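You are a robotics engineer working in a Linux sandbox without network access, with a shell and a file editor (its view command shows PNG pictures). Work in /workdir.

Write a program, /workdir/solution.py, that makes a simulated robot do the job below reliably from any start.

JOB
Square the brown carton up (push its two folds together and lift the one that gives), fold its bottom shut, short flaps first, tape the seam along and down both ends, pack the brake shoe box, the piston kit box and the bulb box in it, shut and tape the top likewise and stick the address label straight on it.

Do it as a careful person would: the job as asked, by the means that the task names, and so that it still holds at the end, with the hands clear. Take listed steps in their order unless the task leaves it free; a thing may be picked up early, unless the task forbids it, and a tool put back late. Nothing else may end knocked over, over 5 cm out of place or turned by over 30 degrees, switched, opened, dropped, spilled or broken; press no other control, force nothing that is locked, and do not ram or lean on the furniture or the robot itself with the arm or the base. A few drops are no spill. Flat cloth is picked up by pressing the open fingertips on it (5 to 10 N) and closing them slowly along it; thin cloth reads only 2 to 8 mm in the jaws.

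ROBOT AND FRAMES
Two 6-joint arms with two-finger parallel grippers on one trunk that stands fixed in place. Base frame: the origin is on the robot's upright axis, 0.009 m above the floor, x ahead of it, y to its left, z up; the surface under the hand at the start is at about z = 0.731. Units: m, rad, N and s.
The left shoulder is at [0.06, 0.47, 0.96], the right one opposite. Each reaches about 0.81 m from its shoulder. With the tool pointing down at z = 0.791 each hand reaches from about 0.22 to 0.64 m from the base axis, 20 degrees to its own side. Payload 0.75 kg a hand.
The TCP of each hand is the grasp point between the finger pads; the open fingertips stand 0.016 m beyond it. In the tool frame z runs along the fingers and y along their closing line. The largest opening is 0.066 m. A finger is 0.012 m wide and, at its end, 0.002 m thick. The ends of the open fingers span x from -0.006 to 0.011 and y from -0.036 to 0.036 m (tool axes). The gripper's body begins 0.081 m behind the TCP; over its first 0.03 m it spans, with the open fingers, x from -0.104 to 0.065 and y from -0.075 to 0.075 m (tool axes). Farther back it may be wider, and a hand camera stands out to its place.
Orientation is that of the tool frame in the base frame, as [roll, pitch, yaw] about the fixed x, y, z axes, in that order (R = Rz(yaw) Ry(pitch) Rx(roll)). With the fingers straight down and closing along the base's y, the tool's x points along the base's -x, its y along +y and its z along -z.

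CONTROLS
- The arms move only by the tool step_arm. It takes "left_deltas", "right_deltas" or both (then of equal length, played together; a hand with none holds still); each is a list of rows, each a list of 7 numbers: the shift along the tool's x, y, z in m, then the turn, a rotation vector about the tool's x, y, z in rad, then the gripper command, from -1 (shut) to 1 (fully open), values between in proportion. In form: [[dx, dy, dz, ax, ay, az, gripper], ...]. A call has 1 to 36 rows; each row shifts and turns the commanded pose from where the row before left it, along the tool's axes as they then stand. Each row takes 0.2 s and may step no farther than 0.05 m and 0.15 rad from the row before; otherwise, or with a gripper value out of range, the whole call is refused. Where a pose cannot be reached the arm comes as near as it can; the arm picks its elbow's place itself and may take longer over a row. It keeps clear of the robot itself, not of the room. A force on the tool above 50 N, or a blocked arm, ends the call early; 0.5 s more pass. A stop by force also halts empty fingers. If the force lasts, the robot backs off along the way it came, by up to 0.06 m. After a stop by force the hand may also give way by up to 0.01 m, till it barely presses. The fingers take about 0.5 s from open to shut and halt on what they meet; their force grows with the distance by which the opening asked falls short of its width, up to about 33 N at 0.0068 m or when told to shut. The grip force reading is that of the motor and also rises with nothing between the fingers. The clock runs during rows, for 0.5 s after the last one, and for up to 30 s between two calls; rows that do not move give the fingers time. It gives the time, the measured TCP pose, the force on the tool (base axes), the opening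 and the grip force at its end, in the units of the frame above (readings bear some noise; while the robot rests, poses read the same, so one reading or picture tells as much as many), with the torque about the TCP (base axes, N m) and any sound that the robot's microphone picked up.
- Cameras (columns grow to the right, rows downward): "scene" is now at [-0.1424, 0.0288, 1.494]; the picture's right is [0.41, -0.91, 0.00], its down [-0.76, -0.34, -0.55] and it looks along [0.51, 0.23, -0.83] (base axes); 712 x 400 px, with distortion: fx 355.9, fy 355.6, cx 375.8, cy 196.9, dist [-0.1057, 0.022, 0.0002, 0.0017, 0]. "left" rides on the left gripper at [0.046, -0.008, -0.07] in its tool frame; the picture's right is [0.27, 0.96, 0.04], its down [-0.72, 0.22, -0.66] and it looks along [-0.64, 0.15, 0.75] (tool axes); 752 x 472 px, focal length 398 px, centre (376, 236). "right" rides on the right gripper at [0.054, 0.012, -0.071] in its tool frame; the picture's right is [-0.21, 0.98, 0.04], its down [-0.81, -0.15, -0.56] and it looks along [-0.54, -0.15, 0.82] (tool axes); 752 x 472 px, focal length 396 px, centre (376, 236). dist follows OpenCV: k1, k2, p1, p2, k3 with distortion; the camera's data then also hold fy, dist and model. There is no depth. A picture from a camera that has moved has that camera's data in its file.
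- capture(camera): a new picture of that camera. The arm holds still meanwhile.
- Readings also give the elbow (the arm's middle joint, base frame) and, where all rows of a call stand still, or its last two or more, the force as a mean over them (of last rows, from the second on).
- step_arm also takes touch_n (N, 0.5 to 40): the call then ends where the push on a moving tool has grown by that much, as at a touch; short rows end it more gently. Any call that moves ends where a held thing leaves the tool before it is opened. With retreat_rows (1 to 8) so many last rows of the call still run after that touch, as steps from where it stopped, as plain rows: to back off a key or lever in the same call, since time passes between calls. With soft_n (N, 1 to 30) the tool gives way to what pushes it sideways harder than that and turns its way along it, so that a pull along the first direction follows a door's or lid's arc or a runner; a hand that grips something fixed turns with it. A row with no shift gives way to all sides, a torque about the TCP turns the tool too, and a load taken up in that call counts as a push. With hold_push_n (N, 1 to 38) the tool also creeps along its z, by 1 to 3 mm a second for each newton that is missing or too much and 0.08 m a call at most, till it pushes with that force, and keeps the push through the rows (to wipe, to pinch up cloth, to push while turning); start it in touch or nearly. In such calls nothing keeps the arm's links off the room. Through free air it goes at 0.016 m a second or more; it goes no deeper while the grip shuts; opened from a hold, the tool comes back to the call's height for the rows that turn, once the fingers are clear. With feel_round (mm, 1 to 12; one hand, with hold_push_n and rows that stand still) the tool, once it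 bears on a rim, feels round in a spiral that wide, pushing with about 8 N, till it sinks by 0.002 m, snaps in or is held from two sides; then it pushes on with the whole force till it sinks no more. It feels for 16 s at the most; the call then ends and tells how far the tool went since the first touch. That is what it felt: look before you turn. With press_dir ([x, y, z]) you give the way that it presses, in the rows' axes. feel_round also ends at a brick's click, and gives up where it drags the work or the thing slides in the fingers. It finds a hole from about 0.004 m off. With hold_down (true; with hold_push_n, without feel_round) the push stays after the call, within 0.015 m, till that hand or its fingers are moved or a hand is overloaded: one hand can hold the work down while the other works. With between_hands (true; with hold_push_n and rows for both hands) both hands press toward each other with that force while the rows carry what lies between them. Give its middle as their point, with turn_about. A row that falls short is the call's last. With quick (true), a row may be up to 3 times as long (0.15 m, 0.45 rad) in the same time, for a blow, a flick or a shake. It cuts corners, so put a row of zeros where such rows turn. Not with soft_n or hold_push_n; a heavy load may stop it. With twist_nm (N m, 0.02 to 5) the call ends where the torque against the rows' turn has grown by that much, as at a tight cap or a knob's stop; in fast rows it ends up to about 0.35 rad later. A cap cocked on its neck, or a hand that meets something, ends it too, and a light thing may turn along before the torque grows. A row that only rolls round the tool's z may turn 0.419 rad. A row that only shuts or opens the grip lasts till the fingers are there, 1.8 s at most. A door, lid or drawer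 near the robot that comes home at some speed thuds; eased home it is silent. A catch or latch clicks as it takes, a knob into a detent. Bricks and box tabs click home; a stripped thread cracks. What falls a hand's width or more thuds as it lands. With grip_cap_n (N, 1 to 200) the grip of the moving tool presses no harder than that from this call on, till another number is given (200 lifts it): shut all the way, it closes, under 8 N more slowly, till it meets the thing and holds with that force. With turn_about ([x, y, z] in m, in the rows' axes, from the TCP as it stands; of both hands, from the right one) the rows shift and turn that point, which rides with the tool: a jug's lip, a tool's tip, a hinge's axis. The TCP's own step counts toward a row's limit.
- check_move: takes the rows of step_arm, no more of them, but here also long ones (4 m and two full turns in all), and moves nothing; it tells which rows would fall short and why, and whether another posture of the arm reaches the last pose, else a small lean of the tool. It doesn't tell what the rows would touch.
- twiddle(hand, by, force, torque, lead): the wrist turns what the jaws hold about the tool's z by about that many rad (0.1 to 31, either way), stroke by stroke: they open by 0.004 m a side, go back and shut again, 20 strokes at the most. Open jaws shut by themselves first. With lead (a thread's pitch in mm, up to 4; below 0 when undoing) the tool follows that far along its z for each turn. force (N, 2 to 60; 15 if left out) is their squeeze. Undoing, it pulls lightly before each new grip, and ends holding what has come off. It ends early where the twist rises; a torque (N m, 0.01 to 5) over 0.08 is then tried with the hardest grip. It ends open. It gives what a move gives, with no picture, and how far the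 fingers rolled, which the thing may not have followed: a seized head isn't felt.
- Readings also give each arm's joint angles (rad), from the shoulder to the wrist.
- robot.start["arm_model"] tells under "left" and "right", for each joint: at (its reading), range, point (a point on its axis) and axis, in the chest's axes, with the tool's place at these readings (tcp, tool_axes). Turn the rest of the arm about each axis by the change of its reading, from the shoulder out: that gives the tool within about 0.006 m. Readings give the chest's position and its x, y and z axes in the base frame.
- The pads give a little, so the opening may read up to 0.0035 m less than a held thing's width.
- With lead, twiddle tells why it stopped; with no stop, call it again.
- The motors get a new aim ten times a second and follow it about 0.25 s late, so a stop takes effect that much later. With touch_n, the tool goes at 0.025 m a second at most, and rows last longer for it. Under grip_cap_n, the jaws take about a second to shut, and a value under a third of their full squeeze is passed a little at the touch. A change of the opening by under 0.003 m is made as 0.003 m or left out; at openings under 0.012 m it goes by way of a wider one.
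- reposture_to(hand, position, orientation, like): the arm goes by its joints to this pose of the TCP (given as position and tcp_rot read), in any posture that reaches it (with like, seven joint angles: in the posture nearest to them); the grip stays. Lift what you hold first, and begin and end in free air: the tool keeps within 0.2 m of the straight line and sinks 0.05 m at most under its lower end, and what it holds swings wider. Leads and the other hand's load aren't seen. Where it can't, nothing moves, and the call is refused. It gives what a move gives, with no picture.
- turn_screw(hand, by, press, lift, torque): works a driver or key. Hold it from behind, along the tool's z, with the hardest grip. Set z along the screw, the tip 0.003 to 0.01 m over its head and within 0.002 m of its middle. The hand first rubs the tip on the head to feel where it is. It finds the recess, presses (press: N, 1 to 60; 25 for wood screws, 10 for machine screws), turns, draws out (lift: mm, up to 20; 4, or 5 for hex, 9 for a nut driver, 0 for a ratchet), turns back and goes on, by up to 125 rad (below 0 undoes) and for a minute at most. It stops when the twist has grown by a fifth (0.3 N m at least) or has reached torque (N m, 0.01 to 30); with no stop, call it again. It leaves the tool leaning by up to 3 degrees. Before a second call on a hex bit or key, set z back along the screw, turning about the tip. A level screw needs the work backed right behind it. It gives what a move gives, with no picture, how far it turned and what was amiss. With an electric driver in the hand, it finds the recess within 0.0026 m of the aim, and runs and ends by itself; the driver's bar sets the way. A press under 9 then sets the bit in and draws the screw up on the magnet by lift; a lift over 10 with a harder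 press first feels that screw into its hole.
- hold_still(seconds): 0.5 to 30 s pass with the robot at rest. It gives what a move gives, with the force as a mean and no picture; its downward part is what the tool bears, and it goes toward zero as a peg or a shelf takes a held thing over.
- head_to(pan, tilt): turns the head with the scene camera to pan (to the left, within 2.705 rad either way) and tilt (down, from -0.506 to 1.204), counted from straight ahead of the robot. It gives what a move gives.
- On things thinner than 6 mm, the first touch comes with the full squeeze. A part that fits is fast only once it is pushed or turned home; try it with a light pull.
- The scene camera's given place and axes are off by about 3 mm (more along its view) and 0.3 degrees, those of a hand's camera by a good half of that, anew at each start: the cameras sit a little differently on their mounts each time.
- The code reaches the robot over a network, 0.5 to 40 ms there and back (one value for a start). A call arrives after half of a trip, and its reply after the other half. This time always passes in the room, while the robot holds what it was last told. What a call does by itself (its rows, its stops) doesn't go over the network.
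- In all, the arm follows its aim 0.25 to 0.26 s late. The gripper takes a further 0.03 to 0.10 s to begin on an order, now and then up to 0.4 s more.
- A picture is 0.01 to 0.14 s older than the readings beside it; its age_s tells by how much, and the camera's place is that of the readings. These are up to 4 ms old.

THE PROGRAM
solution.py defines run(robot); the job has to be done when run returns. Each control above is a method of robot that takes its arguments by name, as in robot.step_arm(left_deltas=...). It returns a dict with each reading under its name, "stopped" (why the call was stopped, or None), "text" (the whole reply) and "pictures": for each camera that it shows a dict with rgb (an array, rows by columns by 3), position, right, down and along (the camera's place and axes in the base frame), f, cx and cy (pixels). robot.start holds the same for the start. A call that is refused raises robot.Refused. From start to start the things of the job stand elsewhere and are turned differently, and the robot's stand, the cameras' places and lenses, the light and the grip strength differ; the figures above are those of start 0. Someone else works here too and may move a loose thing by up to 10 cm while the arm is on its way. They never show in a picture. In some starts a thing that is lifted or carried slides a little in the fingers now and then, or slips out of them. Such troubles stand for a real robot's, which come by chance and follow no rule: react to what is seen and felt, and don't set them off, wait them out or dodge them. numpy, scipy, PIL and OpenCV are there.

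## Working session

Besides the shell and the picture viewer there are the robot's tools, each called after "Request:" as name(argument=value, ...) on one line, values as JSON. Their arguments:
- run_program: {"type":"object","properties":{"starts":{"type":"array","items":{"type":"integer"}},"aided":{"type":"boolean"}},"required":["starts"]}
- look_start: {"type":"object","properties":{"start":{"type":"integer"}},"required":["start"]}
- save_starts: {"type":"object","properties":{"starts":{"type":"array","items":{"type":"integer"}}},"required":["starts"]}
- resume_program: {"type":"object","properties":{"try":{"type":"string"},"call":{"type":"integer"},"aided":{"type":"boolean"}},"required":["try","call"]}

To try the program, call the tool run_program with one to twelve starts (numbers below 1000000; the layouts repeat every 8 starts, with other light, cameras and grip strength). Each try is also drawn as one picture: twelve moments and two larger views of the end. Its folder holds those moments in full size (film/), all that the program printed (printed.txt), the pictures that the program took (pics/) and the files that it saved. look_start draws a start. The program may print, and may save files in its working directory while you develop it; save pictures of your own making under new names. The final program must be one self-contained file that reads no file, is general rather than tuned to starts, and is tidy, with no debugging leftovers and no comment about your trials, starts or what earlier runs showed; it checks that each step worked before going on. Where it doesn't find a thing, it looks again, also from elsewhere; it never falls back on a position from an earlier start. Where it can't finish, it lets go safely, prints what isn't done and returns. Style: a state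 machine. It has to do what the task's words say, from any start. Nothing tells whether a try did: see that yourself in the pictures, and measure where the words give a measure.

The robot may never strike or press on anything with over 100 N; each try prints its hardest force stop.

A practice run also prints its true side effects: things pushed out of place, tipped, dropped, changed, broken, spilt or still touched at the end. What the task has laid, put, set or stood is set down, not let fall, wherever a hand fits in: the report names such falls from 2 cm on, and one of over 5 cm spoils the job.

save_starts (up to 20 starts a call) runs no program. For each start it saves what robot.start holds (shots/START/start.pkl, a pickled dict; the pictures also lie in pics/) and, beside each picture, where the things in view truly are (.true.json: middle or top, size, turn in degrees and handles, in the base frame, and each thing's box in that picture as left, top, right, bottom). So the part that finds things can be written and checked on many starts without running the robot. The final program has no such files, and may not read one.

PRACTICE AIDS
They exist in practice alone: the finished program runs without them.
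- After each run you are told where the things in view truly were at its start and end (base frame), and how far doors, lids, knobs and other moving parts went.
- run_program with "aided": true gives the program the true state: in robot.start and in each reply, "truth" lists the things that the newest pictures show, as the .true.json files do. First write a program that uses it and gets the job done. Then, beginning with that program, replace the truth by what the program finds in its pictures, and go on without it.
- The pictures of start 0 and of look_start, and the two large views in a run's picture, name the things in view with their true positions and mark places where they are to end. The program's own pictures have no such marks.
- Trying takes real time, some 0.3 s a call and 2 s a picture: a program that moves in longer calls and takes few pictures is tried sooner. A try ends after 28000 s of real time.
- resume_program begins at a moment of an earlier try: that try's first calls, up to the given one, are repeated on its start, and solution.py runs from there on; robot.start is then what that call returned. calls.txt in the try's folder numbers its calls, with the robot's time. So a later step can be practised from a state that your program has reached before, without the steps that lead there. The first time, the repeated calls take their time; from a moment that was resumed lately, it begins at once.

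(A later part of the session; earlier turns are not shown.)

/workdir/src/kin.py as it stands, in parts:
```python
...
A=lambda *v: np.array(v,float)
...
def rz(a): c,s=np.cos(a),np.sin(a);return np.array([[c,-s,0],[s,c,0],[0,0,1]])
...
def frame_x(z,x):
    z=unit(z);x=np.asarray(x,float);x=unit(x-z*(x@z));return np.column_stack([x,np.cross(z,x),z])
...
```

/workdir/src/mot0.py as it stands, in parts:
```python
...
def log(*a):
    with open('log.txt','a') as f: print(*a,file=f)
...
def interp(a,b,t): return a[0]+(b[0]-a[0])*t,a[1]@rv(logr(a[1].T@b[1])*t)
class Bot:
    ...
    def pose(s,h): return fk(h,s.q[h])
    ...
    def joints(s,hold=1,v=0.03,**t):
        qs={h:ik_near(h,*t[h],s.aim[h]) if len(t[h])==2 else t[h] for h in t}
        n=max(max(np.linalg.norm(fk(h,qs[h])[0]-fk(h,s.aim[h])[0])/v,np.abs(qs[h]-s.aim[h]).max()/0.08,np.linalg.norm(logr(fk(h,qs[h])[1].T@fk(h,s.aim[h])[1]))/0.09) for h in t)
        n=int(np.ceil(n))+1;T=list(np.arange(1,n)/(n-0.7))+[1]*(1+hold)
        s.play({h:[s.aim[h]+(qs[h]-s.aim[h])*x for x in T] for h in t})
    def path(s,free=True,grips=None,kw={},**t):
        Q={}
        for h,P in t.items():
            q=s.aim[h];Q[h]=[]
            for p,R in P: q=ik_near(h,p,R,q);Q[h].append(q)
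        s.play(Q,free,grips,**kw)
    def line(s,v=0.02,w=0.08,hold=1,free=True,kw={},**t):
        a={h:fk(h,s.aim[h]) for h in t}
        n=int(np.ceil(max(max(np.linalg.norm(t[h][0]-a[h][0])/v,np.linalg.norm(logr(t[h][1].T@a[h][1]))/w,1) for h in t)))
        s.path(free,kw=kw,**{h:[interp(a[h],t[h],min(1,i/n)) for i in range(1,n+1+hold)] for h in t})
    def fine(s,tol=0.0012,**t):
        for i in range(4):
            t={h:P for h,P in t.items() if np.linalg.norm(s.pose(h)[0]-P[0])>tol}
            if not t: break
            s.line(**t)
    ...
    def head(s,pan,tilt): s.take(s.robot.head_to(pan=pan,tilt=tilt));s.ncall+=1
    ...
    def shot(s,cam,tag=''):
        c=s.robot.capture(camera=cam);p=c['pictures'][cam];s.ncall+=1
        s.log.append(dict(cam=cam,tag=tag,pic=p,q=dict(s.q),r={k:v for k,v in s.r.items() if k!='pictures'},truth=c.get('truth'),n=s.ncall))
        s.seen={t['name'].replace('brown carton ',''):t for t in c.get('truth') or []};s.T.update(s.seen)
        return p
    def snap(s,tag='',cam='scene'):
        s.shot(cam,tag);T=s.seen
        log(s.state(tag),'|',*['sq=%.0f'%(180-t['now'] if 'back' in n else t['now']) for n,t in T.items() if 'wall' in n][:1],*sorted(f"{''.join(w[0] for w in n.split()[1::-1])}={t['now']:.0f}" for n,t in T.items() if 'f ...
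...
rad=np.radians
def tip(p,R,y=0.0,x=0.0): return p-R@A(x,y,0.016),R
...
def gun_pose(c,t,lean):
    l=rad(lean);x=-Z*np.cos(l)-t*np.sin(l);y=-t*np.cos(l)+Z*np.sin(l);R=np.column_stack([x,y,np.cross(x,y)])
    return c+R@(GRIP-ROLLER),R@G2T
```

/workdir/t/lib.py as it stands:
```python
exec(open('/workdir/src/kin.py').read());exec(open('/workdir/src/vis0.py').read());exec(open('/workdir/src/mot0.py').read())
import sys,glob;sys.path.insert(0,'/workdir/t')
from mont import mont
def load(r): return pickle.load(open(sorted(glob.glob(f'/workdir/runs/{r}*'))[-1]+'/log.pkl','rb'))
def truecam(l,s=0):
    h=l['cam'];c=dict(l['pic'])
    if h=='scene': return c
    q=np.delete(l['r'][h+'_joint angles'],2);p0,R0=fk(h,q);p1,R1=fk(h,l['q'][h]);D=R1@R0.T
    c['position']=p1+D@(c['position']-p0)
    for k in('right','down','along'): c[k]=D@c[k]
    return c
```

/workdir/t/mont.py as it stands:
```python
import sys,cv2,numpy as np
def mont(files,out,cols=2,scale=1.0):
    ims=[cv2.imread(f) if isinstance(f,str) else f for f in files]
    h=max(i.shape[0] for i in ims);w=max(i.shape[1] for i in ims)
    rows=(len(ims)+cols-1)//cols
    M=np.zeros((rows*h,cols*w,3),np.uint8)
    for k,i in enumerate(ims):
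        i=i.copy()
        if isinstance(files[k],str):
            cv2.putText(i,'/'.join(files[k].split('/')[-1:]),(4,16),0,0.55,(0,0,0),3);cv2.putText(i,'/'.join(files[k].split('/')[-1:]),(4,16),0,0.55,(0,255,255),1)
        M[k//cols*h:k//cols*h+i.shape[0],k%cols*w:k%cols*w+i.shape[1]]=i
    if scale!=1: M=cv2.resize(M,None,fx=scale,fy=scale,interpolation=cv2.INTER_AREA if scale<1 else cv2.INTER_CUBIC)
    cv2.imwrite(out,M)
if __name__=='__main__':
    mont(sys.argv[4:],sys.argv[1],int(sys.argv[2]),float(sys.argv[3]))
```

Request:
run_program(starts=[3], aided=true)

```text
start 3: the program ran to its end; ended at 23 s after 20 calls; force stops 0; side effects: pa gun is still touched; picture: runs/020_start3/film.png
truly, at the start (base frame, m): brown carton middle [0.428, 0.043, 0.735], turned -87.0 degrees; brake shoe box middle [0.302, 0.265, 0.755], turned -77.0 degrees; brown carton inside top [0.383, 0.041, 0.811], turned -87.0 degrees; piston kit box middle [0.388, 0.317, 0.757], turned -77.0 degrees; bulb box middle [0.465, 0.276, 0.753], turned -92.0 degrees; address label middle [0.573, 0.283, 0.808], turned -82.0 degrees; label feeder middle [0.598, 0.287, 0.77], turned -82.0 degrees; brown carton left bottom flap middle [0.341, 0.074, 0.741], turned to 0.0 degrees (shut 90.0, open 0.0); brown carton front bottom flap middle [0.339, 0.038, 0.735], turned to 0.0 degrees (shut 90.0, open 0.0); brown carton back bottom flap middle [0.348, -0.111, 0.744], turned to 0.0 degrees (shut 90.0, open 0.0); brown carton left wall middle [0.426, 0.078, 0.741], turned to 2.0 degrees (shut 90.0, open 0.0); brown carton back wall middle [0.436, -0.106, 0.744], turned to 178.0 degrees (shut 90.0, open 0.0); brown carton left top flap middle [0.511, 0.083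, 0.741], turned to 0.0 degrees (shut 90.0, open 0.0); brown carton front top flap middle [0.517, 0.048, 0.735], turned to 0.0 degrees (shut 90.0, open 0.0); brown carton back top flap middle [0.525, -0.101, 0.744], turned to 0.0 degrees (shut 90.0, open 0.0)
truly, at the end (base frame, m): brake shoe box middle [0.302, 0.265, 0.755], turned -77.0 degrees; brown carton inside top [0.383, 0.041, 0.811], turned -87.0 degrees; piston kit box middle [0.388, 0.317, 0.757], turned -77.0 degrees; bulb box middle [0.465, 0.276, 0.753], turned -92.0 degrees; address label middle [0.573, 0.283, 0.808], turned -82.0 degrees; red tape gun middle [0.518, -0.061, 0.957], turned 0.0 degrees; brown carton left wall middle [0.426, 0.078, 0.741], turned to 2.0 degrees (shut 90.0, open 0.0); brown carton left bottom flap middle [0.341, 0.074, 0.741], turned to 0.0 degrees (shut 90.0, open 0.0); brown carton left top flap middle [0.511, 0.083, 0.741], turned to 0.0 degrees (shut 90.0, open 0.0); brown carton front bottom flap middle [0.339, 0.038, 0.735], turned to 0.0 degrees (shut 90.0, open 0.0); brown carton front top flap middle [0.517, 0.048, 0.735], turned to 0.0 degrees (shut 90.0, open 0.0); brown carton back wall middle [0.436, -0.106, 0.744], turned to 178.0 degrees (shut 90.0, open 0.0); label feeder middle [0.598, 0.287, 0.77], turned -82.0 degrees; brown carton back top flap middle [0.525, -0.101, 0.744], turned to 0.0 degrees (shut 90.0, open 0.0); brown carton back bottom flap middle [0.348, -0.111, 0.744], turned to 0.0 degrees (shut 90.0, open 0.0); carton leaflet middle [0.701, -0.019, 0.866], turned -90.0 degrees
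truly, parts that move: brown carton left bottom flap turns from 90 (shut) to 0 (open) degrees: 0 at the start, 0 to 0 on the way, 0 at the end; brown carton front bottom flap turns from 90 (shut) to 0 (open) degrees: 0 at the start, 0 to 0 on the way, 0 at the end; brown carton back bottom flap turns from 90 (shut) to 0 (open) degrees: 0 at the start, 0 to 0 on the way, 0 at the end; brown carton left wall turns from 90 (shut) to 0 (open) degrees: 2 at the start, 2 to 2 on the way, 2 at the end; brown carton back wall turns from 90 (shut) to 0 (open) degrees: 178 at the start, 178 to 178 on the way, 178 at the end; brown carton left top flap turns from 90 (shut) to 0 (open) degrees: 0 at the start, 0 to 0 on the way, 0 at the end; brown carton front top flap turns from 90 (shut) to 0 (open) degrees: 0 at the start, 0 to 0 on the way, 0 at the end; brown carton back top flap turns from 90 (shut) to 0 (open) degrees: 0 at the start, 0 to 0 on the way, 0 at the end
```

```bash
cd /workdir && python3 t/v.py -l -c 200,20,380,240 -n 3 -i 2:11
```

```text
3 above l(420,125,843) e(0,0,-5) F(-8,7,1) w66 r(462,-358,854) e(-4,2,-4) F(11,3,-2) w46 | sq=2 red[0.512,-0.348,0.762]-6/0
9 grip r(465,-360,757) e(0,0,0) F(0,0,4) w22 | sq=2 red[0.512,-0.35,0.762]-5/0
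{'name': 'red tape gun', 'centre': [0.512, -0.35, 0.762], 'size': [0.307, 0.125, 0.058], 'yaw': -5.0, 'tilt': 0, 'foot_top_z': [0.733, 0.791], 'handles': [[0.417, -0.359, 0.762]]}
12 lift r(460,-362,787) e(-5,-2,-11) F(2,0,-12) w22 | sq=2 red[0.508,-0.351,0.792]-5/1
15 lift r(465,-362,958) e(0,-2,0) F(2,-1,-10) w22 | sq=2 red[0.511,-0.352,0.966]-6/0
18 vert r(499,-56,1004) e(-1,0,2) F(-11,-6,-2) w22 | sq=2 red[0.518,-0.061,0.957]0/90
{'name': 'red tape gun', 'centre': [0.518, -0.061, 0.957], 'size': [0.307, 0.125, 0.058], 'yaw': 0.0, 'tilt': 90, 'foot_top_z': [0.793, 1.12], 'handles': [[0.481, -0.061, 1.044]]}
time_s: 23.1
left_position: [0.4195, 0.1271, 0.8449]
left_tcp_rot: [-3.099, 0.283, 1.632]
left_force: [-7.2, 7.2, 2.1]
left_wrist_torque: [0.11, 0.08, -0.02]
left_gripper_width: 0.066
left_gripper_force: 0.1
left_joint angles: [0.667, 0.538, 0.0, 1.56, 0.304, 0.909, -1.019]
left_elbow: [0.221, 0.3431, 1.1869]
right_position: [0.4996, -0.062, 1.0135]
right_tcp_rot: [1.457, -1.323, -3.004]
right_force: [-11.1, -5.8, -1.7]
right_wrist_torque: [0.07, 0.08, 0.26]
right_gripper_width: 0.0217
right_gripper_force: 32.8
right_joint angles: [0.438, 0.667, 0.0, 1.429, 1.812, 1.234, 0.75]
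right_elbow: [0.2711, -0.3709, 1.159]
right joints allow a turn about the tool's z of: [2.269, -3.665]
chest position: [-0.0001, -0.0, 0.9601]
chest axes: [[1.0, 0.0, -0.0001], [0.0, 1.0, 0.0], [0.0001, 0.0, 1.0]]
head pan, tilt: [0.0, 0.949]
```

View /workdir/t/a.png

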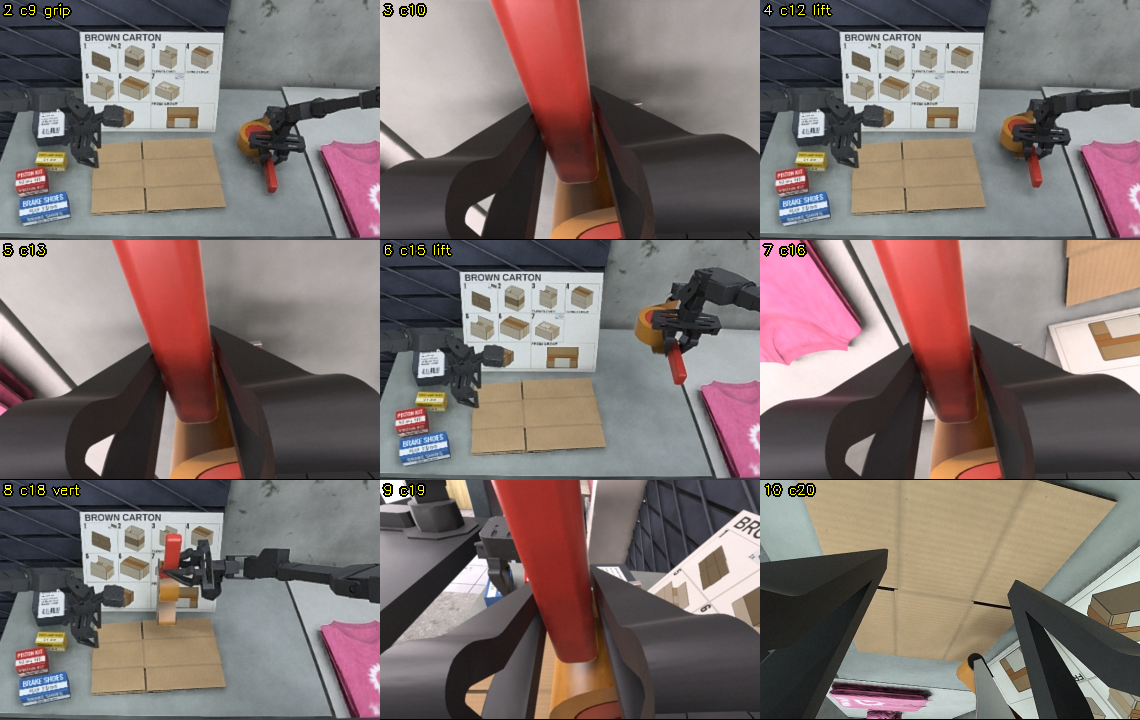

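```bash
cd /workdir && cat > exp/g2.py <<'E'
START=3
WATCH=['red tape gun']
def main(b):
    zt=0.7327;b.g['right']=-1
    RL=frame_x(A(0,-0.8,-1),A(0,1,0));t=A(-1,0,0)
    b.line(left=tip(A(0.43,0.06,zt+0.04),RL),right=gun_pose(A(0.52,-0.12,zt+0.04),t,20))
    b.line(left=tip(A(0.43,0.06,zt+0.005),RL),v=0.005,free=False)
    def S(tag):
        b.snap(tag);log('     tq',b.r['right_wrist_torque'],[n for n in b.seen if 'tape' in n and 'gun' not in n]);b.shot('left')
    h=zt+0.013+0.0125
    b.line(right=gun_pose(A(0.52,-0.12,h-0.004),t,20),v=0.004,free=False);S('down')
    for x in (0.50,0.46,0.40):
        b.line(right=gun_pose(A(x,-0.12,h-0.004),t,20),v=0.008,free=False);S('roll')
    for a,c in ((20,-20),(-20,-45),(-45,-60)):
        b.path(False,right=[gun_pose(A(x,-0.12,h-0.004),t,l) for l in np.linspace(a,c,10)]);S('lean%d'%c)
    b.line(right=gun_pose(A(x-0.03,-0.12,h+0.03),t,-60),v=0.005);S('off')
    b.line(right=gun_pose(A(x-0.05,-0.2,h+0.1),t,-20),v=0.01);S('off')
E
./mk exp/g2.py; python3 t/dry.py 020 10
```

```text
call 21 right limit/jump 8 [0.2747 1.2221 0.986  1.768  1.3979 1.8586]
call 21 right limit/jump 9 [0.2737 1.2431 0.9598 1.7662 1.3974 1.893 ]
dry done 29
```

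Request:
resume_program(try="020_start3", call=20, aided=true)

```text
start 3: the program ran to its end; ended at 50 s after 29 calls; force stops 0; side effects: pa carton left is still touched; pa gun is still touched; picture: runs/021_start3/film.png
truly, at the start (base frame, m): brown carton middle [0.428, 0.043, 0.735], turned -87.0 degrees; brake shoe box middle [0.302, 0.265, 0.755], turned -77.0 degrees; brown carton inside top [0.383, 0.041, 0.811], turned -87.0 degrees; piston kit box middle [0.388, 0.317, 0.757], turned -77.0 degrees; bulb box middle [0.465, 0.276, 0.753], turned -92.0 degrees; address label middle [0.573, 0.283, 0.808], turned -82.0 degrees; label feeder middle [0.598, 0.287, 0.77], turned -82.0 degrees; brown carton left bottom flap middle [0.341, 0.074, 0.741], turned to 0.0 degrees (shut 90.0, open 0.0); brown carton front bottom flap middle [0.339, 0.038, 0.735], turned to 0.0 degrees (shut 90.0, open 0.0); brown carton back bottom flap middle [0.348, -0.111, 0.744], turned to 0.0 degrees (shut 90.0, open 0.0); brown carton left wall middle [0.426, 0.078, 0.741], turned to 2.0 degrees (shut 90.0, open 0.0); brown carton back wall middle [0.436, -0.106, 0.744], turned to 178.0 degrees (shut 90.0, open 0.0); brown carton left top flap middle [0.511, 0.083, 0.741], turned to 0.0 degrees (shut 90.0, open 0.0); brown carton front top flap middle [0.517, 0.048, 0.735], turned to 0.0 degrees (shut 90.0, open 0.0); brown carton back top flap middle [0.525, -0.101, 0.744], turned to 0.0 degrees (shut 90.0, open 0.0)
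truly, at the end (base frame, m): brake shoe box middle [0.302, 0.265, 0.755], turned -77.0 degrees; brown carton inside top [0.385, 0.039, 0.811], turned -87.0 degrees; piston kit box middle [0.388, 0.317, 0.757], turned -77.0 degrees; bulb box middle [0.465, 0.276, 0.753], turned -92.0 degrees; address label middle [0.573, 0.283, 0.808], turned -82.0 degrees; brown carton left wall middle [0.427, 0.076, 0.741], turned to 2.0 degrees (shut 90.0, open 0.0); red tape gun middle [0.431, -0.2, 0.957], turned -174.0 degrees; brown carton left top flap middle [0.512, 0.081, 0.741], turned to 0.0 degrees (shut 90.0, open 0.0); brown carton left bottom flap middle [0.343, 0.072, 0.741], turned to 0.0 degrees (shut 90.0, open 0.0); brown carton front top flap middle [0.518, 0.046, 0.735], turned to 0.0 degrees (shut 90.0, open 0.0); brown carton front bottom flap middle [0.341, 0.036, 0.735], turned to 0.0 degrees (shut 90.0, open 0.0); brown carton back wall middle [0.438, -0.108, 0.744], turned to 178.0 degrees (shut 90.0, open 0.0); brown carton back top flap middle [0.526, -0.103, 0.743], turned to 0.5 degrees (shut 90.0, open 0.0); brown carton back bottom flap middle [0.349, -0.113, 0.744], turned to 0.0 degrees (shut 90.0, open 0.0); label feeder middle [0.598, 0.287, 0.77], turned -82.0 degrees; carton leaflet middle [0.701, -0.019, 0.866], turned -90.0 degrees
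truly, parts that move: brown carton left bottom flap turns from 90 (shut) to 0 (open) degrees: 0 at the start, 0 to 0 on the way, 0 at the end; brown carton front bottom flap turns from 90 (shut) to 0 (open) degrees: 0 at the start, 0 to 0 on the way, 0 at the end; brown carton back bottom flap turns from 90 (shut) to 0 (open) degrees: 0 at the start, 0 to 0 on the way, 0 at the end; brown carton left wall turns from 90 (shut) to 0 (open) degrees: 2 at the start, 2 to 2 on the way, 2 at the end; brown carton back wall turns from 90 (shut) to 0 (open) degrees: 178 at the start, 178 to 178 on the way, 178 at the end; brown carton left top flap turns from 90 (shut) to 0 (open) degrees: 0 at the start, 0 to 0 on the way, 0 at the end; brown carton front top flap turns from 90 (shut) to 0 (open) degrees: 0 at the start, 0 to 0 on the way, 0 at the end; brown carton back top flap turns from 90 (shut) to 0 (open) degrees: 0 at the start, 0 to 0.5 on the way, 0.5 at the end
```

```bash
cd /workdir && python3 t/v.py -l -s 0.5 -n 3 -cam left
```

```text
4 down l(432,67,762) e(2,-3,12) F(-14,14,18) w66 r(488,-115,949) e(1,1,8) F(-2,0,4) w22 | sq=2 red[0.515,-0.119,0.908]5/92
     tq [-0.21, 0.12, -0.06] []
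7 roll r(470,-117,948) e(2,-1,8) F(10,3,-4) w22 | sq=2 red[0.498,-0.121,0.908]5/92
     tq [-0.11, -0.19, 0.11] []
10 roll r(431,-117,949) e(3,-1,8) F(9,3,-3) w22 | sq=2 red[0.459,-0.12,0.908]5/92
     tq [-0.17, -0.21, -0.04] []
13 roll r(371,-116,947) e(3,0,7) F(8,2,-4) w22 | sq=2 red[0.399,-0.118,0.908]5/92
     tq [-0.29, -0.21, -0.01] []
16 lean-20 r(498,-116,930) e(3,0,12) F(-8,-2,5) w22 | sq=2 red[0.49,-0.12,0.876]173/92
     tq [-0.05, 0.45, 0.03] []
19 lean-45 r(560,-114,882) e(5,2,19) F(-11,-2,11) w22 | sq=2 red[0.529,-0.12,0.832]178/91
     tq [-0.49, 0.35, -0.14] []
   note ['right hand out of reach, approached as far as the arm can: row 10 (row 10: joint 2 at its end (1 is at the shoulder); short by 0.003 m and 0.017 rad)']
22 lean-60 r(591,-112,870) e(13,4,51) F(-6,1,21) w22 | sq=2 red[0.549,-0.119,0.827]179/90
     tq [0.0, 0.5, 0.13] []
25 off r(554,-118,868) e(7,-2,16) F(15,1,-3) w22 | sq=2 red[0.512,-0.124,0.827]179/90
     tq [0.25, -0.03, 0.15] []
28 off r(441,-192,1010) e(-4,4,-12) F(11,3,-9) w22 | sq=2 red[0.431,-0.2,0.957]-174/88
     tq [-0.07, 0.0, -0.24] []
```

View /workdir/t/a.png

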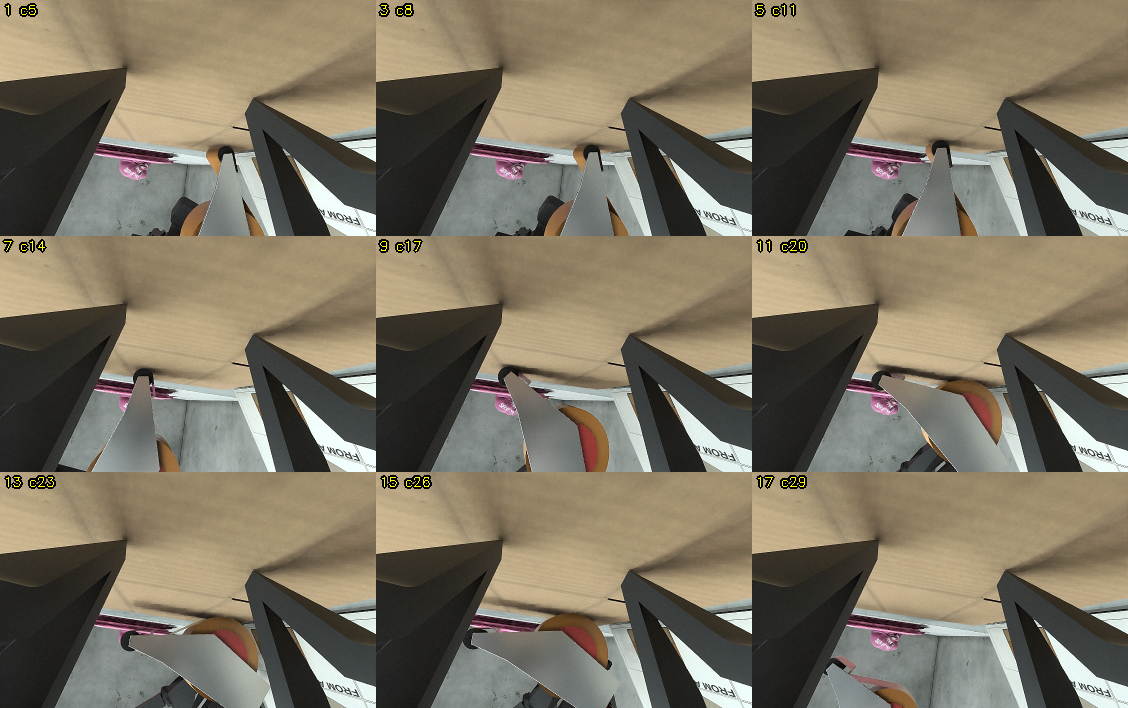

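```bash
cd /workdir && cat > /tmp/z.py <<'E'
exec(open('/workdir/t/lib.py').read())
L=load('021');ims=[]
for i,(x,y) in ((1,(340,250)),(7,(190,230)),(11,(200,240)),(17,(80,260))):
    im=L[i]['pic']['rgb'][y:y+210,x:x+260,::-1][::-1,::-1];ims.append(cv2.resize(im,None,fx=1.6,fy=1.6,interpolation=cv2.INTER_CUBIC))
for i in (6,16):
    im=L[i]['pic']['rgb'][90:258,290:498,::-1];ims.append(cv2.resize(im,None,fx=2,fy=2,interpolation=cv2.INTER_CUBIC))
mont(ims,'/workdir/t/a.png',3)
E
python3 /tmp/z.py
```

```text
(no output)
```

View /workdir/t/a.png

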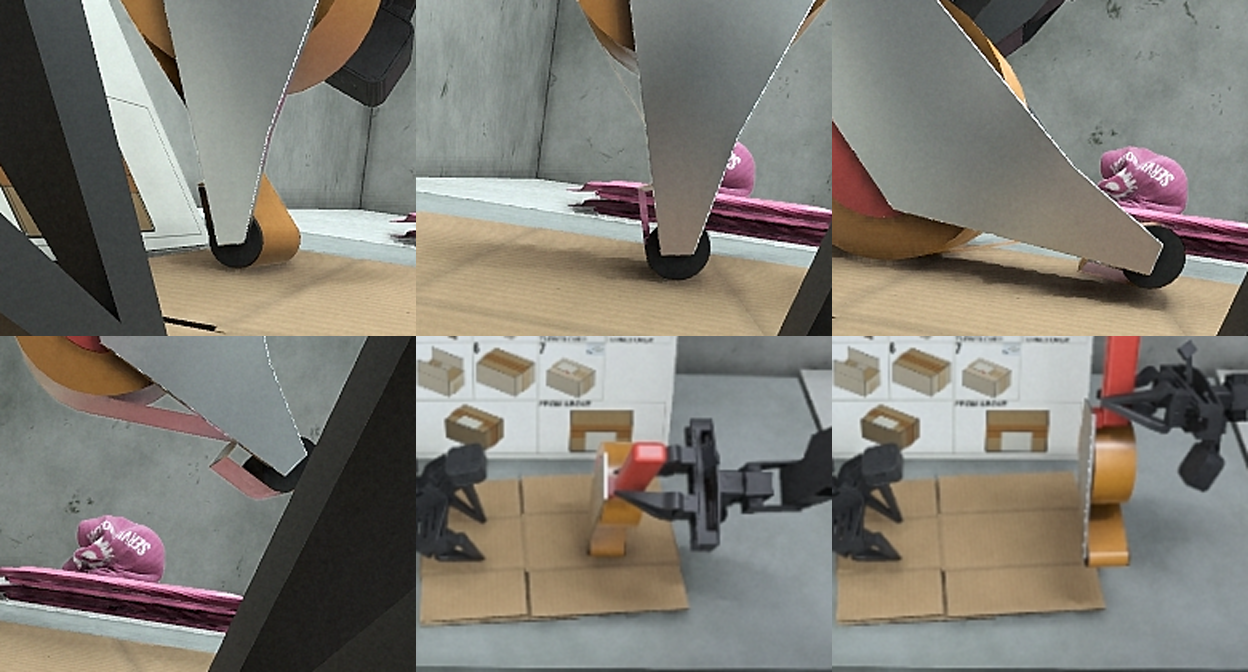

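```bash
cd /workdir && cat > exp/g2.py <<'E'
START=3
WATCH=['red tape gun']
def main(b):
    zt=0.7327;b.g['right']=-1
    RL=frame_x(A(0,-0.8,-1),A(0,1,0));t=A(-1,0,0)
    b.line(left=tip(A(0.43,0.06,zt+0.04),RL),right=gun_pose(A(0.48,-0.1,zt+0.04),t,10))
    b.line(left=tip(A(0.43,0.06,zt+0.005),RL),v=0.005,free=False)
    def S(tag):
        b.snap(tag);log('     tq',b.r['right_wrist_torque'],[n for n in b.seen if 'tape' in n and 'gun' not in n]);b.shot('left')
    h=zt+0.013+0.0125
    b.line(right=gun_pose(A(0.48,-0.1,h-0.02),t,10),v=0.004,free=False,hold=6);S('down')
    for x in (0.46,0.43,0.40):
        b.line(right=gun_pose(A(x,-0.1,h-0.02),t,15),v=0.006,free=False);S('roll')
    b.line(right=gun_pose(A(x-0.02,-0.1,h+0.04),t,15),v=0.005);S('off')
E
./mk exp/g2.py; python3 t/dry.py 020 10
cat > t/z.py <<'E'
# z.py run scale cols i:x,y,w,h[f] ...
exec(open('/workdir/t/lib.py').read())
L=load(sys.argv[1]);ims=[];s=float(sys.argv[2])
for a in sys.argv[4:]:
    I,c=a.split(':');f=c.endswith('f');c=[float(v) for v in c.rstrip('f').split(',')];x,y,w,h=map(int,c[:4]);k=s*(c[4] if len(c)>4 else 1)
    for i in I.split(','):
        im=L[int(i)]['pic']['rgb'];im=(cv2.imdecode(im,1) if im.ndim==1 else im)[y:y+h,x:x+w,::-1]
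        ims.append(cv2.resize(im[::-1,::-1] if f else im,None,fx=k,fy=k,interpolation=cv2.INTER_CUBIC if k>1 else cv2.INTER_AREA))
mont(ims,'/workdir/t/a.png',int(sys.argv[3]))
E
```

```text
dry done 17
```

Request:
resume_program(try="020_start3", call=20, aided=true)

```text
start 3: the program ran to its end; ended at 40 s after 17 calls; force stops 0; side effects: pa carton left is still touched; pa gun is still touched; picture: runs/022_start3/film.png
truly, at the start (base frame, m): brown carton middle [0.428, 0.043, 0.735], turned -87.0 degrees; brake shoe box middle [0.302, 0.265, 0.755], turned -77.0 degrees; brown carton inside top [0.383, 0.041, 0.811], turned -87.0 degrees; piston kit box middle [0.388, 0.317, 0.757], turned -77.0 degrees; bulb box middle [0.465, 0.276, 0.753], turned -92.0 degrees; address label middle [0.573, 0.283, 0.808], turned -82.0 degrees; label feeder middle [0.598, 0.287, 0.77], turned -82.0 degrees; brown carton left bottom flap middle [0.341, 0.074, 0.741], turned to 0.0 degrees (shut 90.0, open 0.0); brown carton front bottom flap middle [0.339, 0.038, 0.735], turned to 0.0 degrees (shut 90.0, open 0.0); brown carton back bottom flap middle [0.348, -0.111, 0.744], turned to 0.0 degrees (shut 90.0, open 0.0); brown carton left wall middle [0.426, 0.078, 0.741], turned to 2.0 degrees (shut 90.0, open 0.0); brown carton back wall middle [0.436, -0.106, 0.744], turned to 178.0 degrees (shut 90.0, open 0.0); brown carton left top flap middle [0.511, 0.083, 0.741], turned to 0.0 degrees (shut 90.0, open 0.0); brown carton front top flap middle [0.517, 0.048, 0.735], turned to 0.0 degrees (shut 90.0, open 0.0); brown carton back top flap middle [0.525, -0.101, 0.744], turned to 0.0 degrees (shut 90.0, open 0.0)
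truly, at the end (base frame, m): brake shoe box middle [0.302, 0.265, 0.755], turned -77.0 degrees; brown carton inside top [0.386, 0.037, 0.811], turned -87.0 degrees; piston kit box middle [0.388, 0.317, 0.757], turned -77.0 degrees; bulb box middle [0.465, 0.276, 0.753], turned -92.0 degrees; address label middle [0.573, 0.283, 0.808], turned -82.0 degrees; brown carton left wall middle [0.428, 0.075, 0.741], turned to 2.0 degrees (shut 90.0, open 0.0); red tape gun middle [0.388, -0.103, 0.938], turned -9.0 degrees; brown carton left top flap middle [0.513, 0.08, 0.741], turned to 0.0 degrees (shut 90.0, open 0.0); brown carton left bottom flap middle [0.343, 0.07, 0.741], turned to 0.0 degrees (shut 90.0, open 0.0); brown carton front top flap middle [0.519, 0.045, 0.735], turned to 0.0 degrees (shut 90.0, open 0.0); brown carton front bottom flap middle [0.341, 0.035, 0.735], turned to 0.0 degrees (shut 90.0, open 0.0); brown carton back wall middle [0.439, -0.11, 0.744], turned to 178.0 degrees (shut 90.0, open 0.0); brown carton back top flap middle [0.527, -0.105, 0.744], turned to 0.0 degrees (shut 90.0, open 0.0); brown carton back bottom flap middle [0.35, -0.115, 0.744], turned to 0.0 degrees (shut 90.0, open 0.0); label feeder middle [0.598, 0.287, 0.77], turned -82.0 degrees; carton leaflet middle [0.701, -0.019, 0.866], turned -90.0 degrees
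truly, parts that move: brown carton left bottom flap turns from 90 (shut) to 0 (open) degrees: 0 at the start, 0 to 0 on the way, 0 at the end; brown carton front bottom flap turns from 90 (shut) to 0 (open) degrees: 0 at the start, 0 to 0 on the way, 0 at the end; brown carton back bottom flap turns from 90 (shut) to 0 (open) degrees: 0 at the start, 0 to 0 on the way, 0 at the end; brown carton left wall turns from 90 (shut) to 0 (open) degrees: 2 at the start, 2 to 2 on the way, 2 at the end; brown carton back wall turns from 90 (shut) to 0 (open) degrees: 178 at the start, 178 to 178 on the way, 178 at the end; brown carton left top flap turns from 90 (shut) to 0 (open) degrees: 0 at the start, 0 to 0 on the way, 0 at the end; brown carton front top flap turns from 90 (shut) to 0 (open) degrees: 0 at the start, 0 to 0 on the way, 0 at the end; brown carton back top flap turns from 90 (shut) to 0 (open) degrees: 0 at the start, 0 to 0 on the way, 0 at the end
```

```bash
cd /workdir && cat runs/022*/log.txt; python3 t/z.py 022 1.5 3 1,7,9:190,230,300,210f 6,8:290,110,200,140,1.5
```

```text
4 down l(434,67,762) e(4,-3,12) F(-10,13,17) w66 r(483,-94,954) e(3,2,27) F(-9,-1,16) w22 | sq=2 red[0.501,-0.098,0.906]10/92
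     tq [-0.32, 0.5, -0.08] []
7 roll r(450,-95,950) e(7,1,24) F(9,2,6) w22 | sq=2 red[0.476,-0.099,0.908]4/92
     tq [-0.21, -0.47, 0.04] []
10 roll r(421,-96,949) e(8,0,22) F(9,4,5) w22 | sq=2 red[0.447,-0.101,0.908]-1/90
     tq [-0.25, -0.61, 0.0] []
13 roll r(392,-96,949) e(8,0,22) F(8,3,4) w22 | sq=2 red[0.419,-0.101,0.908]-1/90
     tq [-0.07, -0.57, -0.04] []
16 off r(365,-97,981) e(1,-1,-6) F(9,4,-12) w22 | sq=2 red[0.388,-0.103,0.938]-9/87
     tq [0.26, 0.13, 0.11] []
```

View /workdir/t/a.png

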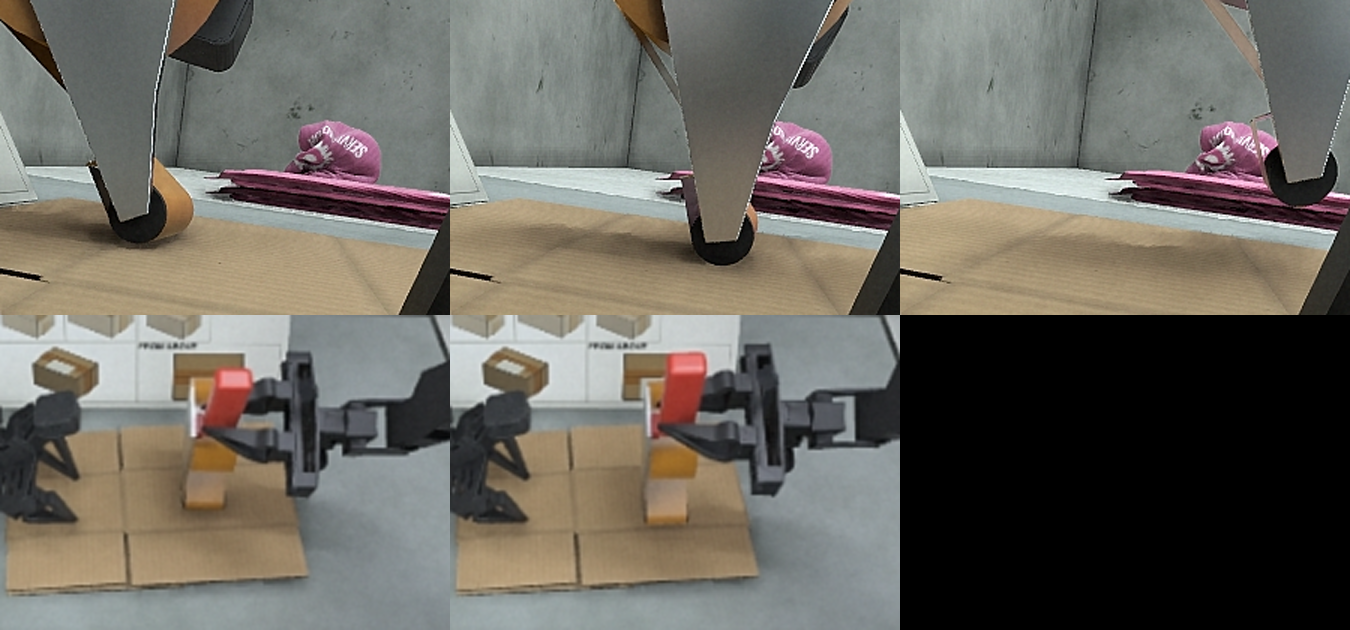

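```bash
cd /workdir
cat > exp/f1.py <<'E'
START=3
def main(b):
    b.head(0,0.95);b.g['left']=b.g['right']=0.6;zt=0.7327
    o=A(0.428,0.043,zt);u=rz(rad(-86.8))[:,0]
    def L(z,d,t=20): t=rad(t);return tip(o-u*(0.11+d)+Z*z,frame_x(u*np.sin(t)-Z*np.cos(t),-u),x=-0.004)
    def Rr(z,d,t=25): t=rad(t);return tip(o+u*(0.26+d)+Z*z,frame_x(-u*np.sin(t)-Z*np.cos(t),u),x=-0.002)
    b.joints(left=L(0.06,0.01),right=Rr(0.06,0.012))
    b.line(left=L(0.02,0.008),right=Rr(0.025,0.008),v=0.01)
    b.line(left=L(0.002,0.006),right=Rr(0.011,0.006),v=0.005);b.fine(right=Rr(0.011,0.006));dz=0;z=0.011
    for d in (-0.004,-0.012,-0.02,-0.03,-0.04,-0.048):
        b.line(right=Rr(z+dz,d),v=0.005,free=False);dz+=0.7*(Rr(z,d)[0]-b.pose('right')[0])[2]
    b.line(right=Rr(0.045,-0.048),v=0.005,free=False);b.snap('up')
    o=o-u*0.01
    def RR(th):
        r=0.15-np.interp(th,[12,30,60,90],[0.036,0.016,0.008,0.004])
        return Rr(0.004+r*np.sin(rad(th))+np.interp(th,[12,60],[0.02,0.0]),r*np.cos(rad(th))-0.15,np.interp(th,[20,60,90,135],[25,35,30,15]))
    def arc(a,c): b.path(False,right=[RR(th) for th in np.linspace(a,c,int(abs(c-a)/3)+1)[1:]]);b.snap(str(c))
    arc(12,45);arc(45,80)
    b.line(left=L(0.02,0.01,25),v=0.005);b.line(left=L(0.2,0.14,25))
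    arc(80,110);arc(110,135);arc(135,90)
    p,R=b.pose('right');b.line(right=(p+Z*0.03,R),v=0.005,hold=8);b.snap('rel')
E
./mk exp/f1.py; python3 t/dry.py 3
```

```text
dry done 31
```

Request:
run_program(starts=[3], aided=true)

```text
start 3: the program ran to its end; ended at 46 s after 29 calls; force stops 0; side effects: none; picture: runs/023_start3/film.png
truly, at the start (base frame, m): brown carton middle [0.428, 0.043, 0.735], turned -87.0 degrees; brake shoe box middle [0.302, 0.265, 0.755], turned -77.0 degrees; brown carton inside top [0.383, 0.041, 0.811], turned -87.0 degrees; piston kit box middle [0.388, 0.317, 0.757], turned -77.0 degrees; bulb box middle [0.465, 0.276, 0.753], turned -92.0 degrees; address label middle [0.573, 0.283, 0.808], turned -82.0 degrees; label feeder middle [0.598, 0.287, 0.77], turned -82.0 degrees; brown carton left bottom flap middle [0.341, 0.074, 0.741], turned to 0.0 degrees (shut 90.0, open 0.0); brown carton front bottom flap middle [0.339, 0.038, 0.735], turned to 0.0 degrees (shut 90.0, open 0.0); brown carton back bottom flap middle [0.348, -0.111, 0.744], turned to 0.0 degrees (shut 90.0, open 0.0); brown carton left wall middle [0.426, 0.078, 0.741], turned to 2.0 degrees (shut 90.0, open 0.0); brown carton back wall middle [0.436, -0.106, 0.744], turned to 178.0 degrees (shut 90.0, open 0.0); brown carton left top flap middle [0.511, 0.083, 0.741], turned to 0.0 degrees (shut 90.0, open 0.0); brown carton front top flap middle [0.517, 0.048, 0.735], turned to 0.0 degrees (shut 90.0, open 0.0); brown carton back top flap middle [0.525, -0.101, 0.744], turned to 0.0 degrees (shut 90.0, open 0.0)
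truly, at the end (base frame, m): brown carton middle [0.418, 0.097, 0.735], turned -88.0 degrees; brake shoe box middle [0.302, 0.267, 0.755], turned -78.0 degrees; brown carton inside top [0.374, 0.095, 0.811], turned -88.0 degrees; piston kit box middle [0.388, 0.317, 0.757], turned -77.0 degrees; bulb box middle [0.465, 0.276, 0.753], turned -92.0 degrees; address label middle [0.573, 0.283, 0.808], turned -82.0 degrees; brown carton back wall middle [0.424, -0.036, 0.807], turned to 152.8 degrees (shut 90.0, open 0.0); brown carton back top flap middle [0.512, -0.033, 0.807], turned to 0.0 degrees (shut 90.0, open 0.0); brown carton back bottom flap middle [0.335, -0.04, 0.807], turned to 0.0 degrees (shut 90.0, open 0.0); brown carton right bottom flap middle [0.341, -0.084, 0.769], turned to 0.0 degrees (shut 90.0, open 0.0); brown carton left wall middle [0.416, 0.141, 0.773], turned to 27.2 degrees (shut 90.0, open 0.0); brown carton front top flap middle [0.507, 0.1, 0.735], turned to 0.6 degrees (shut 90.0, open 0.0); brown carton front bottom flap middle [0.329, 0.093, 0.735], turned to 0.4 degrees (shut 90.0, open 0.0); brown carton left top flap middle [0.501, 0.144, 0.773], turned to -0.0 degrees (shut 90.0, open 0.0); brown carton left bottom flap middle [0.332, 0.137, 0.772], turned to 1.2 degrees (shut 90.0, open 0.0); label feeder middle [0.598, 0.287, 0.77], turned -82.0 degrees
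truly, parts that move: brown carton left bottom flap turns from 90 (shut) to 0 (open) degrees: 0 at the start, 0 to 1.2 on the way, 1.2 at the end; brown carton front bottom flap turns from 90 (shut) to 0 (open) degrees: 0 at the start, 0 to 0.4 on the way, 0.4 at the end; brown carton back bottom flap turns from 90 (shut) to 0 (open) degrees: 0 at the start, 0 to 0 on the way, 0 at the end; brown carton left wall turns from 90 (shut) to 0 (open) degrees: 2 at the start, 2 to 73.7 on the way, 27.2 at the end; brown carton back wall turns from 90 (shut) to 0 (open) degrees: 178 at the start, 106.3 to 178 on the way, 152.8 at the end; brown carton left top flap turns from 90 (shut) to 0 (open) degrees: 0 at the start, 0 to 0 on the way, -0 at the end; brown carton front top flap turns from 90 (shut) to 0 (open) degrees: 0 at the start, 0 to 0.6 on the way, 0.6 at the end; brown carton back top flap turns from 90 (shut) to 0 (open) degrees: 0 at the start, 0 to 0 on the way, 0 at the end
```

```bash
cd /workdir && python3 t/v.py -l -c 160,40,360,240 -n 3 -i 2,4,6
```

```text
15 up l(426,170,752) e(5,2,3) F(-6,12,13) w53 r(452,-211,779) e(12,-34,-12) F(2,-24,-3) w53 | sq=12 bro[0.429,0.052,0.735]-87/0
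17 45 r(445,-176,852) e(5,-11,-1) F(2,-8,0) w53 | sq=44 bro[0.428,0.051,0.735]-87/0
19 80 r(455,-123,890) e(19,-31,-1) F(-11,-33,8) w52 | sq=68 bro[0.429,0.05,0.735]-88/1
23 110 l(411,313,947) e(-2,0,2) F(1,-1,-6) w53 r(432,-18,885) e(0,-3,-3) F(-10,-10,0) w53 | sq=27 bl=1 bro[0.418,0.097,0.735]-88/0
25 135 r(430,37,851) e(1,-4,-3) F(-14,-17,-1) w53 | sq=27 bl=1 bro[0.418,0.097,0.735]-88/0
27 90 r(433,-69,888) e(-1,-2,-7) F(11,8,-2) w53 | sq=27 bl=1 bro[0.418,0.097,0.735]-88/0
29 rel r(434,-72,909) e(1,-3,-9) F(0,0,-6) w53 | sq=27 bl=1 bro[0.418,0.097,0.735]-88/0
```

View /workdir/t/a.png

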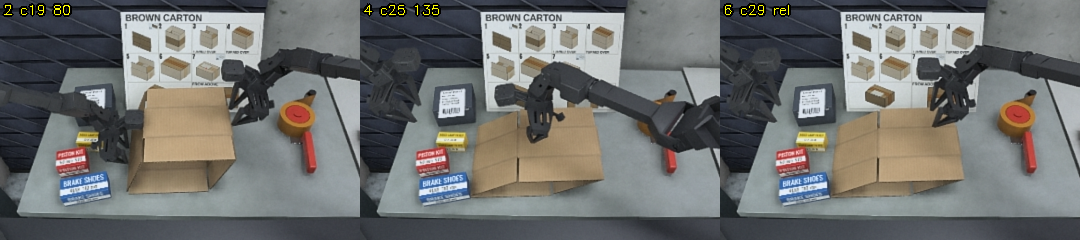

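```bash
cd /workdir && python3 - <<'E'
s=open('exp/f1.py').read()
s=s[:s.index("    def RR(th)")]+"""    sh=lambda th:np.interp(th,[24,70],[0,0.09])
    def RR(th):
        r=0.15-np.interp(th,[12,24,60,80,95,120],[0.036,0.014,0.004,0.002,0.004,0.002])
        return Rr(0.004+r*np.sin(rad(th))+np.interp(th,[12,50],[0.02,0.0]),sh(th)+r*np.cos(rad(th))-0.15,np.interp(th,[20,60,90,135],[25,30,25,15]))
    def LL(th):
        z=np.interp(th,[12,24,50,96],[0.002,0.009,0.009,0.03])
        return L(z,-sh(th)+np.interp(th,[12,24,50,80,96],[-0.004,0,0.003,0.002,0.008]),np.interp(th,[40,96],[20,56]))
    def arc(a,c):
        T=np.linspace(a,c,int(abs(c-a)/2)+1)[1:]
        b.path(False,right=[RR(th) for th in T],**({'left':[LL(th) for th in T]} if c<100 else {}));b.snap(str(c))
    arc(12,24);arc(24,50);arc(50,75);arc(75,96)
    b.line(left=L(0.05,-0.05,56),v=0.01);b.line(left=L(0.2,0.14,40));b.snap('left out')
    arc(96,120);arc(120,145)
    p,R=b.pose('right');b.line(right=(p+Z*0.09+u*0.05,R),v=0.008,hold=8);b.snap('rel')
"""
open('exp/f1.py','w').write(s)
E
./mk exp/f1.py; python3 t/dry.py 3
```

```text
dry done 34
```

Request:
run_program(starts=[3], aided=true)

```text
start 3: the program ran to its end; ended at 49 s after 30 calls; force stops 0; side effects: none; picture: runs/024_start3/film.png
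truly, at the start (base frame, m): brown carton middle [0.428, 0.043, 0.735], turned -87.0 degrees; brake shoe box middle [0.302, 0.265, 0.755], turned -77.0 degrees; brown carton inside top [0.383, 0.041, 0.811], turned -87.0 degrees; piston kit box middle [0.388, 0.317, 0.757], turned -77.0 degrees; bulb box middle [0.465, 0.276, 0.753], turned -92.0 degrees; address label middle [0.573, 0.283, 0.808], turned -82.0 degrees; label feeder middle [0.598, 0.287, 0.77], turned -82.0 degrees; brown carton left bottom flap middle [0.341, 0.074, 0.741], turned to 0.0 degrees (shut 90.0, open 0.0); brown carton front bottom flap middle [0.339, 0.038, 0.735], turned to 0.0 degrees (shut 90.0, open 0.0); brown carton back bottom flap middle [0.348, -0.111, 0.744], turned to 0.0 degrees (shut 90.0, open 0.0); brown carton left wall middle [0.426, 0.078, 0.741], turned to 2.0 degrees (shut 90.0, open 0.0); brown carton back wall middle [0.436, -0.106, 0.744], turned to 178.0 degrees (shut 90.0, open 0.0); brown carton left top flap middle [0.511, 0.083, 0.741], turned to 0.0 degrees (shut 90.0, open 0.0); brown carton front top flap middle [0.517, 0.048, 0.735], turned to 0.0 degrees (shut 90.0, open 0.0); brown carton back top flap middle [0.525, -0.101, 0.744], turned to 0.0 degrees (shut 90.0, open 0.0)
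truly, at the end (base frame, m): brown carton middle [0.444, -0.018, 0.735], turned -88.0 degrees; brake shoe box middle [0.302, 0.265, 0.755], turned -77.0 degrees; piston kit box middle [0.388, 0.317, 0.757], turned -77.0 degrees; bulb box middle [0.465, 0.276, 0.753], turned -92.0 degrees; address label middle [0.573, 0.283, 0.808], turned -82.0 degrees; brown carton back wall middle [0.445, -0.037, 0.887], turned to 97.0 degrees (shut 90.0, open 0.0); brown carton back bottom flap middle [0.356, -0.04, 0.887], turned to 0.1 degrees (shut 90.0, open 0.0); brown carton back top flap middle [0.534, -0.033, 0.887], turned to 0.0 degrees (shut 90.0, open 0.0); brown carton right wall middle [0.449, -0.139, 0.811], turned to 83.0 degrees (shut 90.0, open 0.0); brown carton right bottom flap middle [0.364, -0.143, 0.811], turned to 0.1 degrees (shut 90.0, open 0.0); brown carton left wall middle [0.44, 0.084, 0.811], turned to 83.0 degrees (shut 90.0, open 0.0); brown carton left bottom flap middle [0.355, 0.081, 0.811], turned to 0.0 degrees (shut 90.0, open 0.0); brown carton front bottom flap middle [0.356, -0.022, 0.735], turned to 0.3 degrees (shut 90.0, open 0.0); brown carton left top flap middle [0.525, 0.088, 0.811], turned to 0.0 degrees (shut 90.0, open 0.0); brown carton front top flap middle [0.533, -0.015, 0.735], turned to 0.0 degrees (shut 90.0, open 0.0); label feeder middle [0.598, 0.287, 0.77], turned -82.0 degrees
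truly, parts that move: brown carton left bottom flap turns from 90 (shut) to 0 (open) degrees: 0 at the start, 0 to 0 on the way, 0 at the end; brown carton front bottom flap turns from 90 (shut) to 0 (open) degrees: 0 at the start, 0 to 0.3 on the way, 0.3 at the end; brown carton back bottom flap turns from 90 (shut) to 0 (open) degrees: 0 at the start, 0 to 0.1 on the way, 0.1 at the end; brown carton left wall turns from 90 (shut) to 0 (open) degrees: 2 at the start, 2 to 135 on the way, 83 at the end; brown carton back wall turns from 90 (shut) to 0 (open) degrees: 178 at the start, 45 to 178 on the way, 97 at the end; brown carton left top flap turns from 90 (shut) to 0 (open) degrees: 0 at the start, 0 to 0 on the way, 0 at the end; brown carton front top flap turns from 90 (shut) to 0 (open) degrees: 0 at the start, 0 to 0.1 on the way, 0 at the end; brown carton back top flap turns from 90 (shut) to 0 (open) degrees: 0 at the start, 0 to 0 on the way, 0 at the end
```

```bash
cd /workdir && python3 t/v.py -l -c 160,40,360,240 -n 3 -i 4,7,8
```

```text
13 up l(421,171,751) e(0,3,2) F(-10,12,15) w54 r(450,-210,778) e(9,-33,-14) F(0,-25,-4) w53 | sq=11 bro[0.429,0.054,0.735]-87/0
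15 24 l(421,173,751) e(0,1,-4) F(8,-3,-4) w53 r(444,-200,811) e(3,-10,-8) F(9,-1,-5) w53 | sq=21 bro[0.429,0.056,0.737]-87/1
17 50 l(431,138,752) e(7,12,-2) F(-1,15,15) w53 r(441,-215,853) e(-1,-6,-7) F(10,1,-3) w53 | sq=38 bro[0.44,0.019,0.74]-87/2
19 75 l(427,91,756) e(2,2,-6) F(2,1,0) w53 r(442,-198,892) e(1,-4,-1) F(-8,-6,1) w53 | sq=73 bro[0.436,-0.032,0.739]-87/2
21 96 l(426,96,763) e(1,0,-5) F(1,1,1) w53 r(441,-142,901) e(3,-2,6) F(-7,-6,6) w53 | sq=94 bro[0.437,-0.033,0.735]-87/0
24 left out l(413,317,946) e(1,1,4) F(-2,0,-6) w53 | sq=94 bro[0.437,-0.033,0.735]-87/0
26 120 r(438,-78,884) e(3,1,5) F(-8,-5,5) w53 | sq=119 bro[0.437,-0.033,0.735]-87/0
28 145 r(442,-38,855) e(10,-6,19) F(-15,-23,20) w54 | sq=135 bro[0.444,-0.02,0.735]-88/0
30 rel r(445,-88,937) e(0,-1,-8) F(4,4,-4) w53 | sq=83 bro[0.444,-0.018,0.735]-88/0
```

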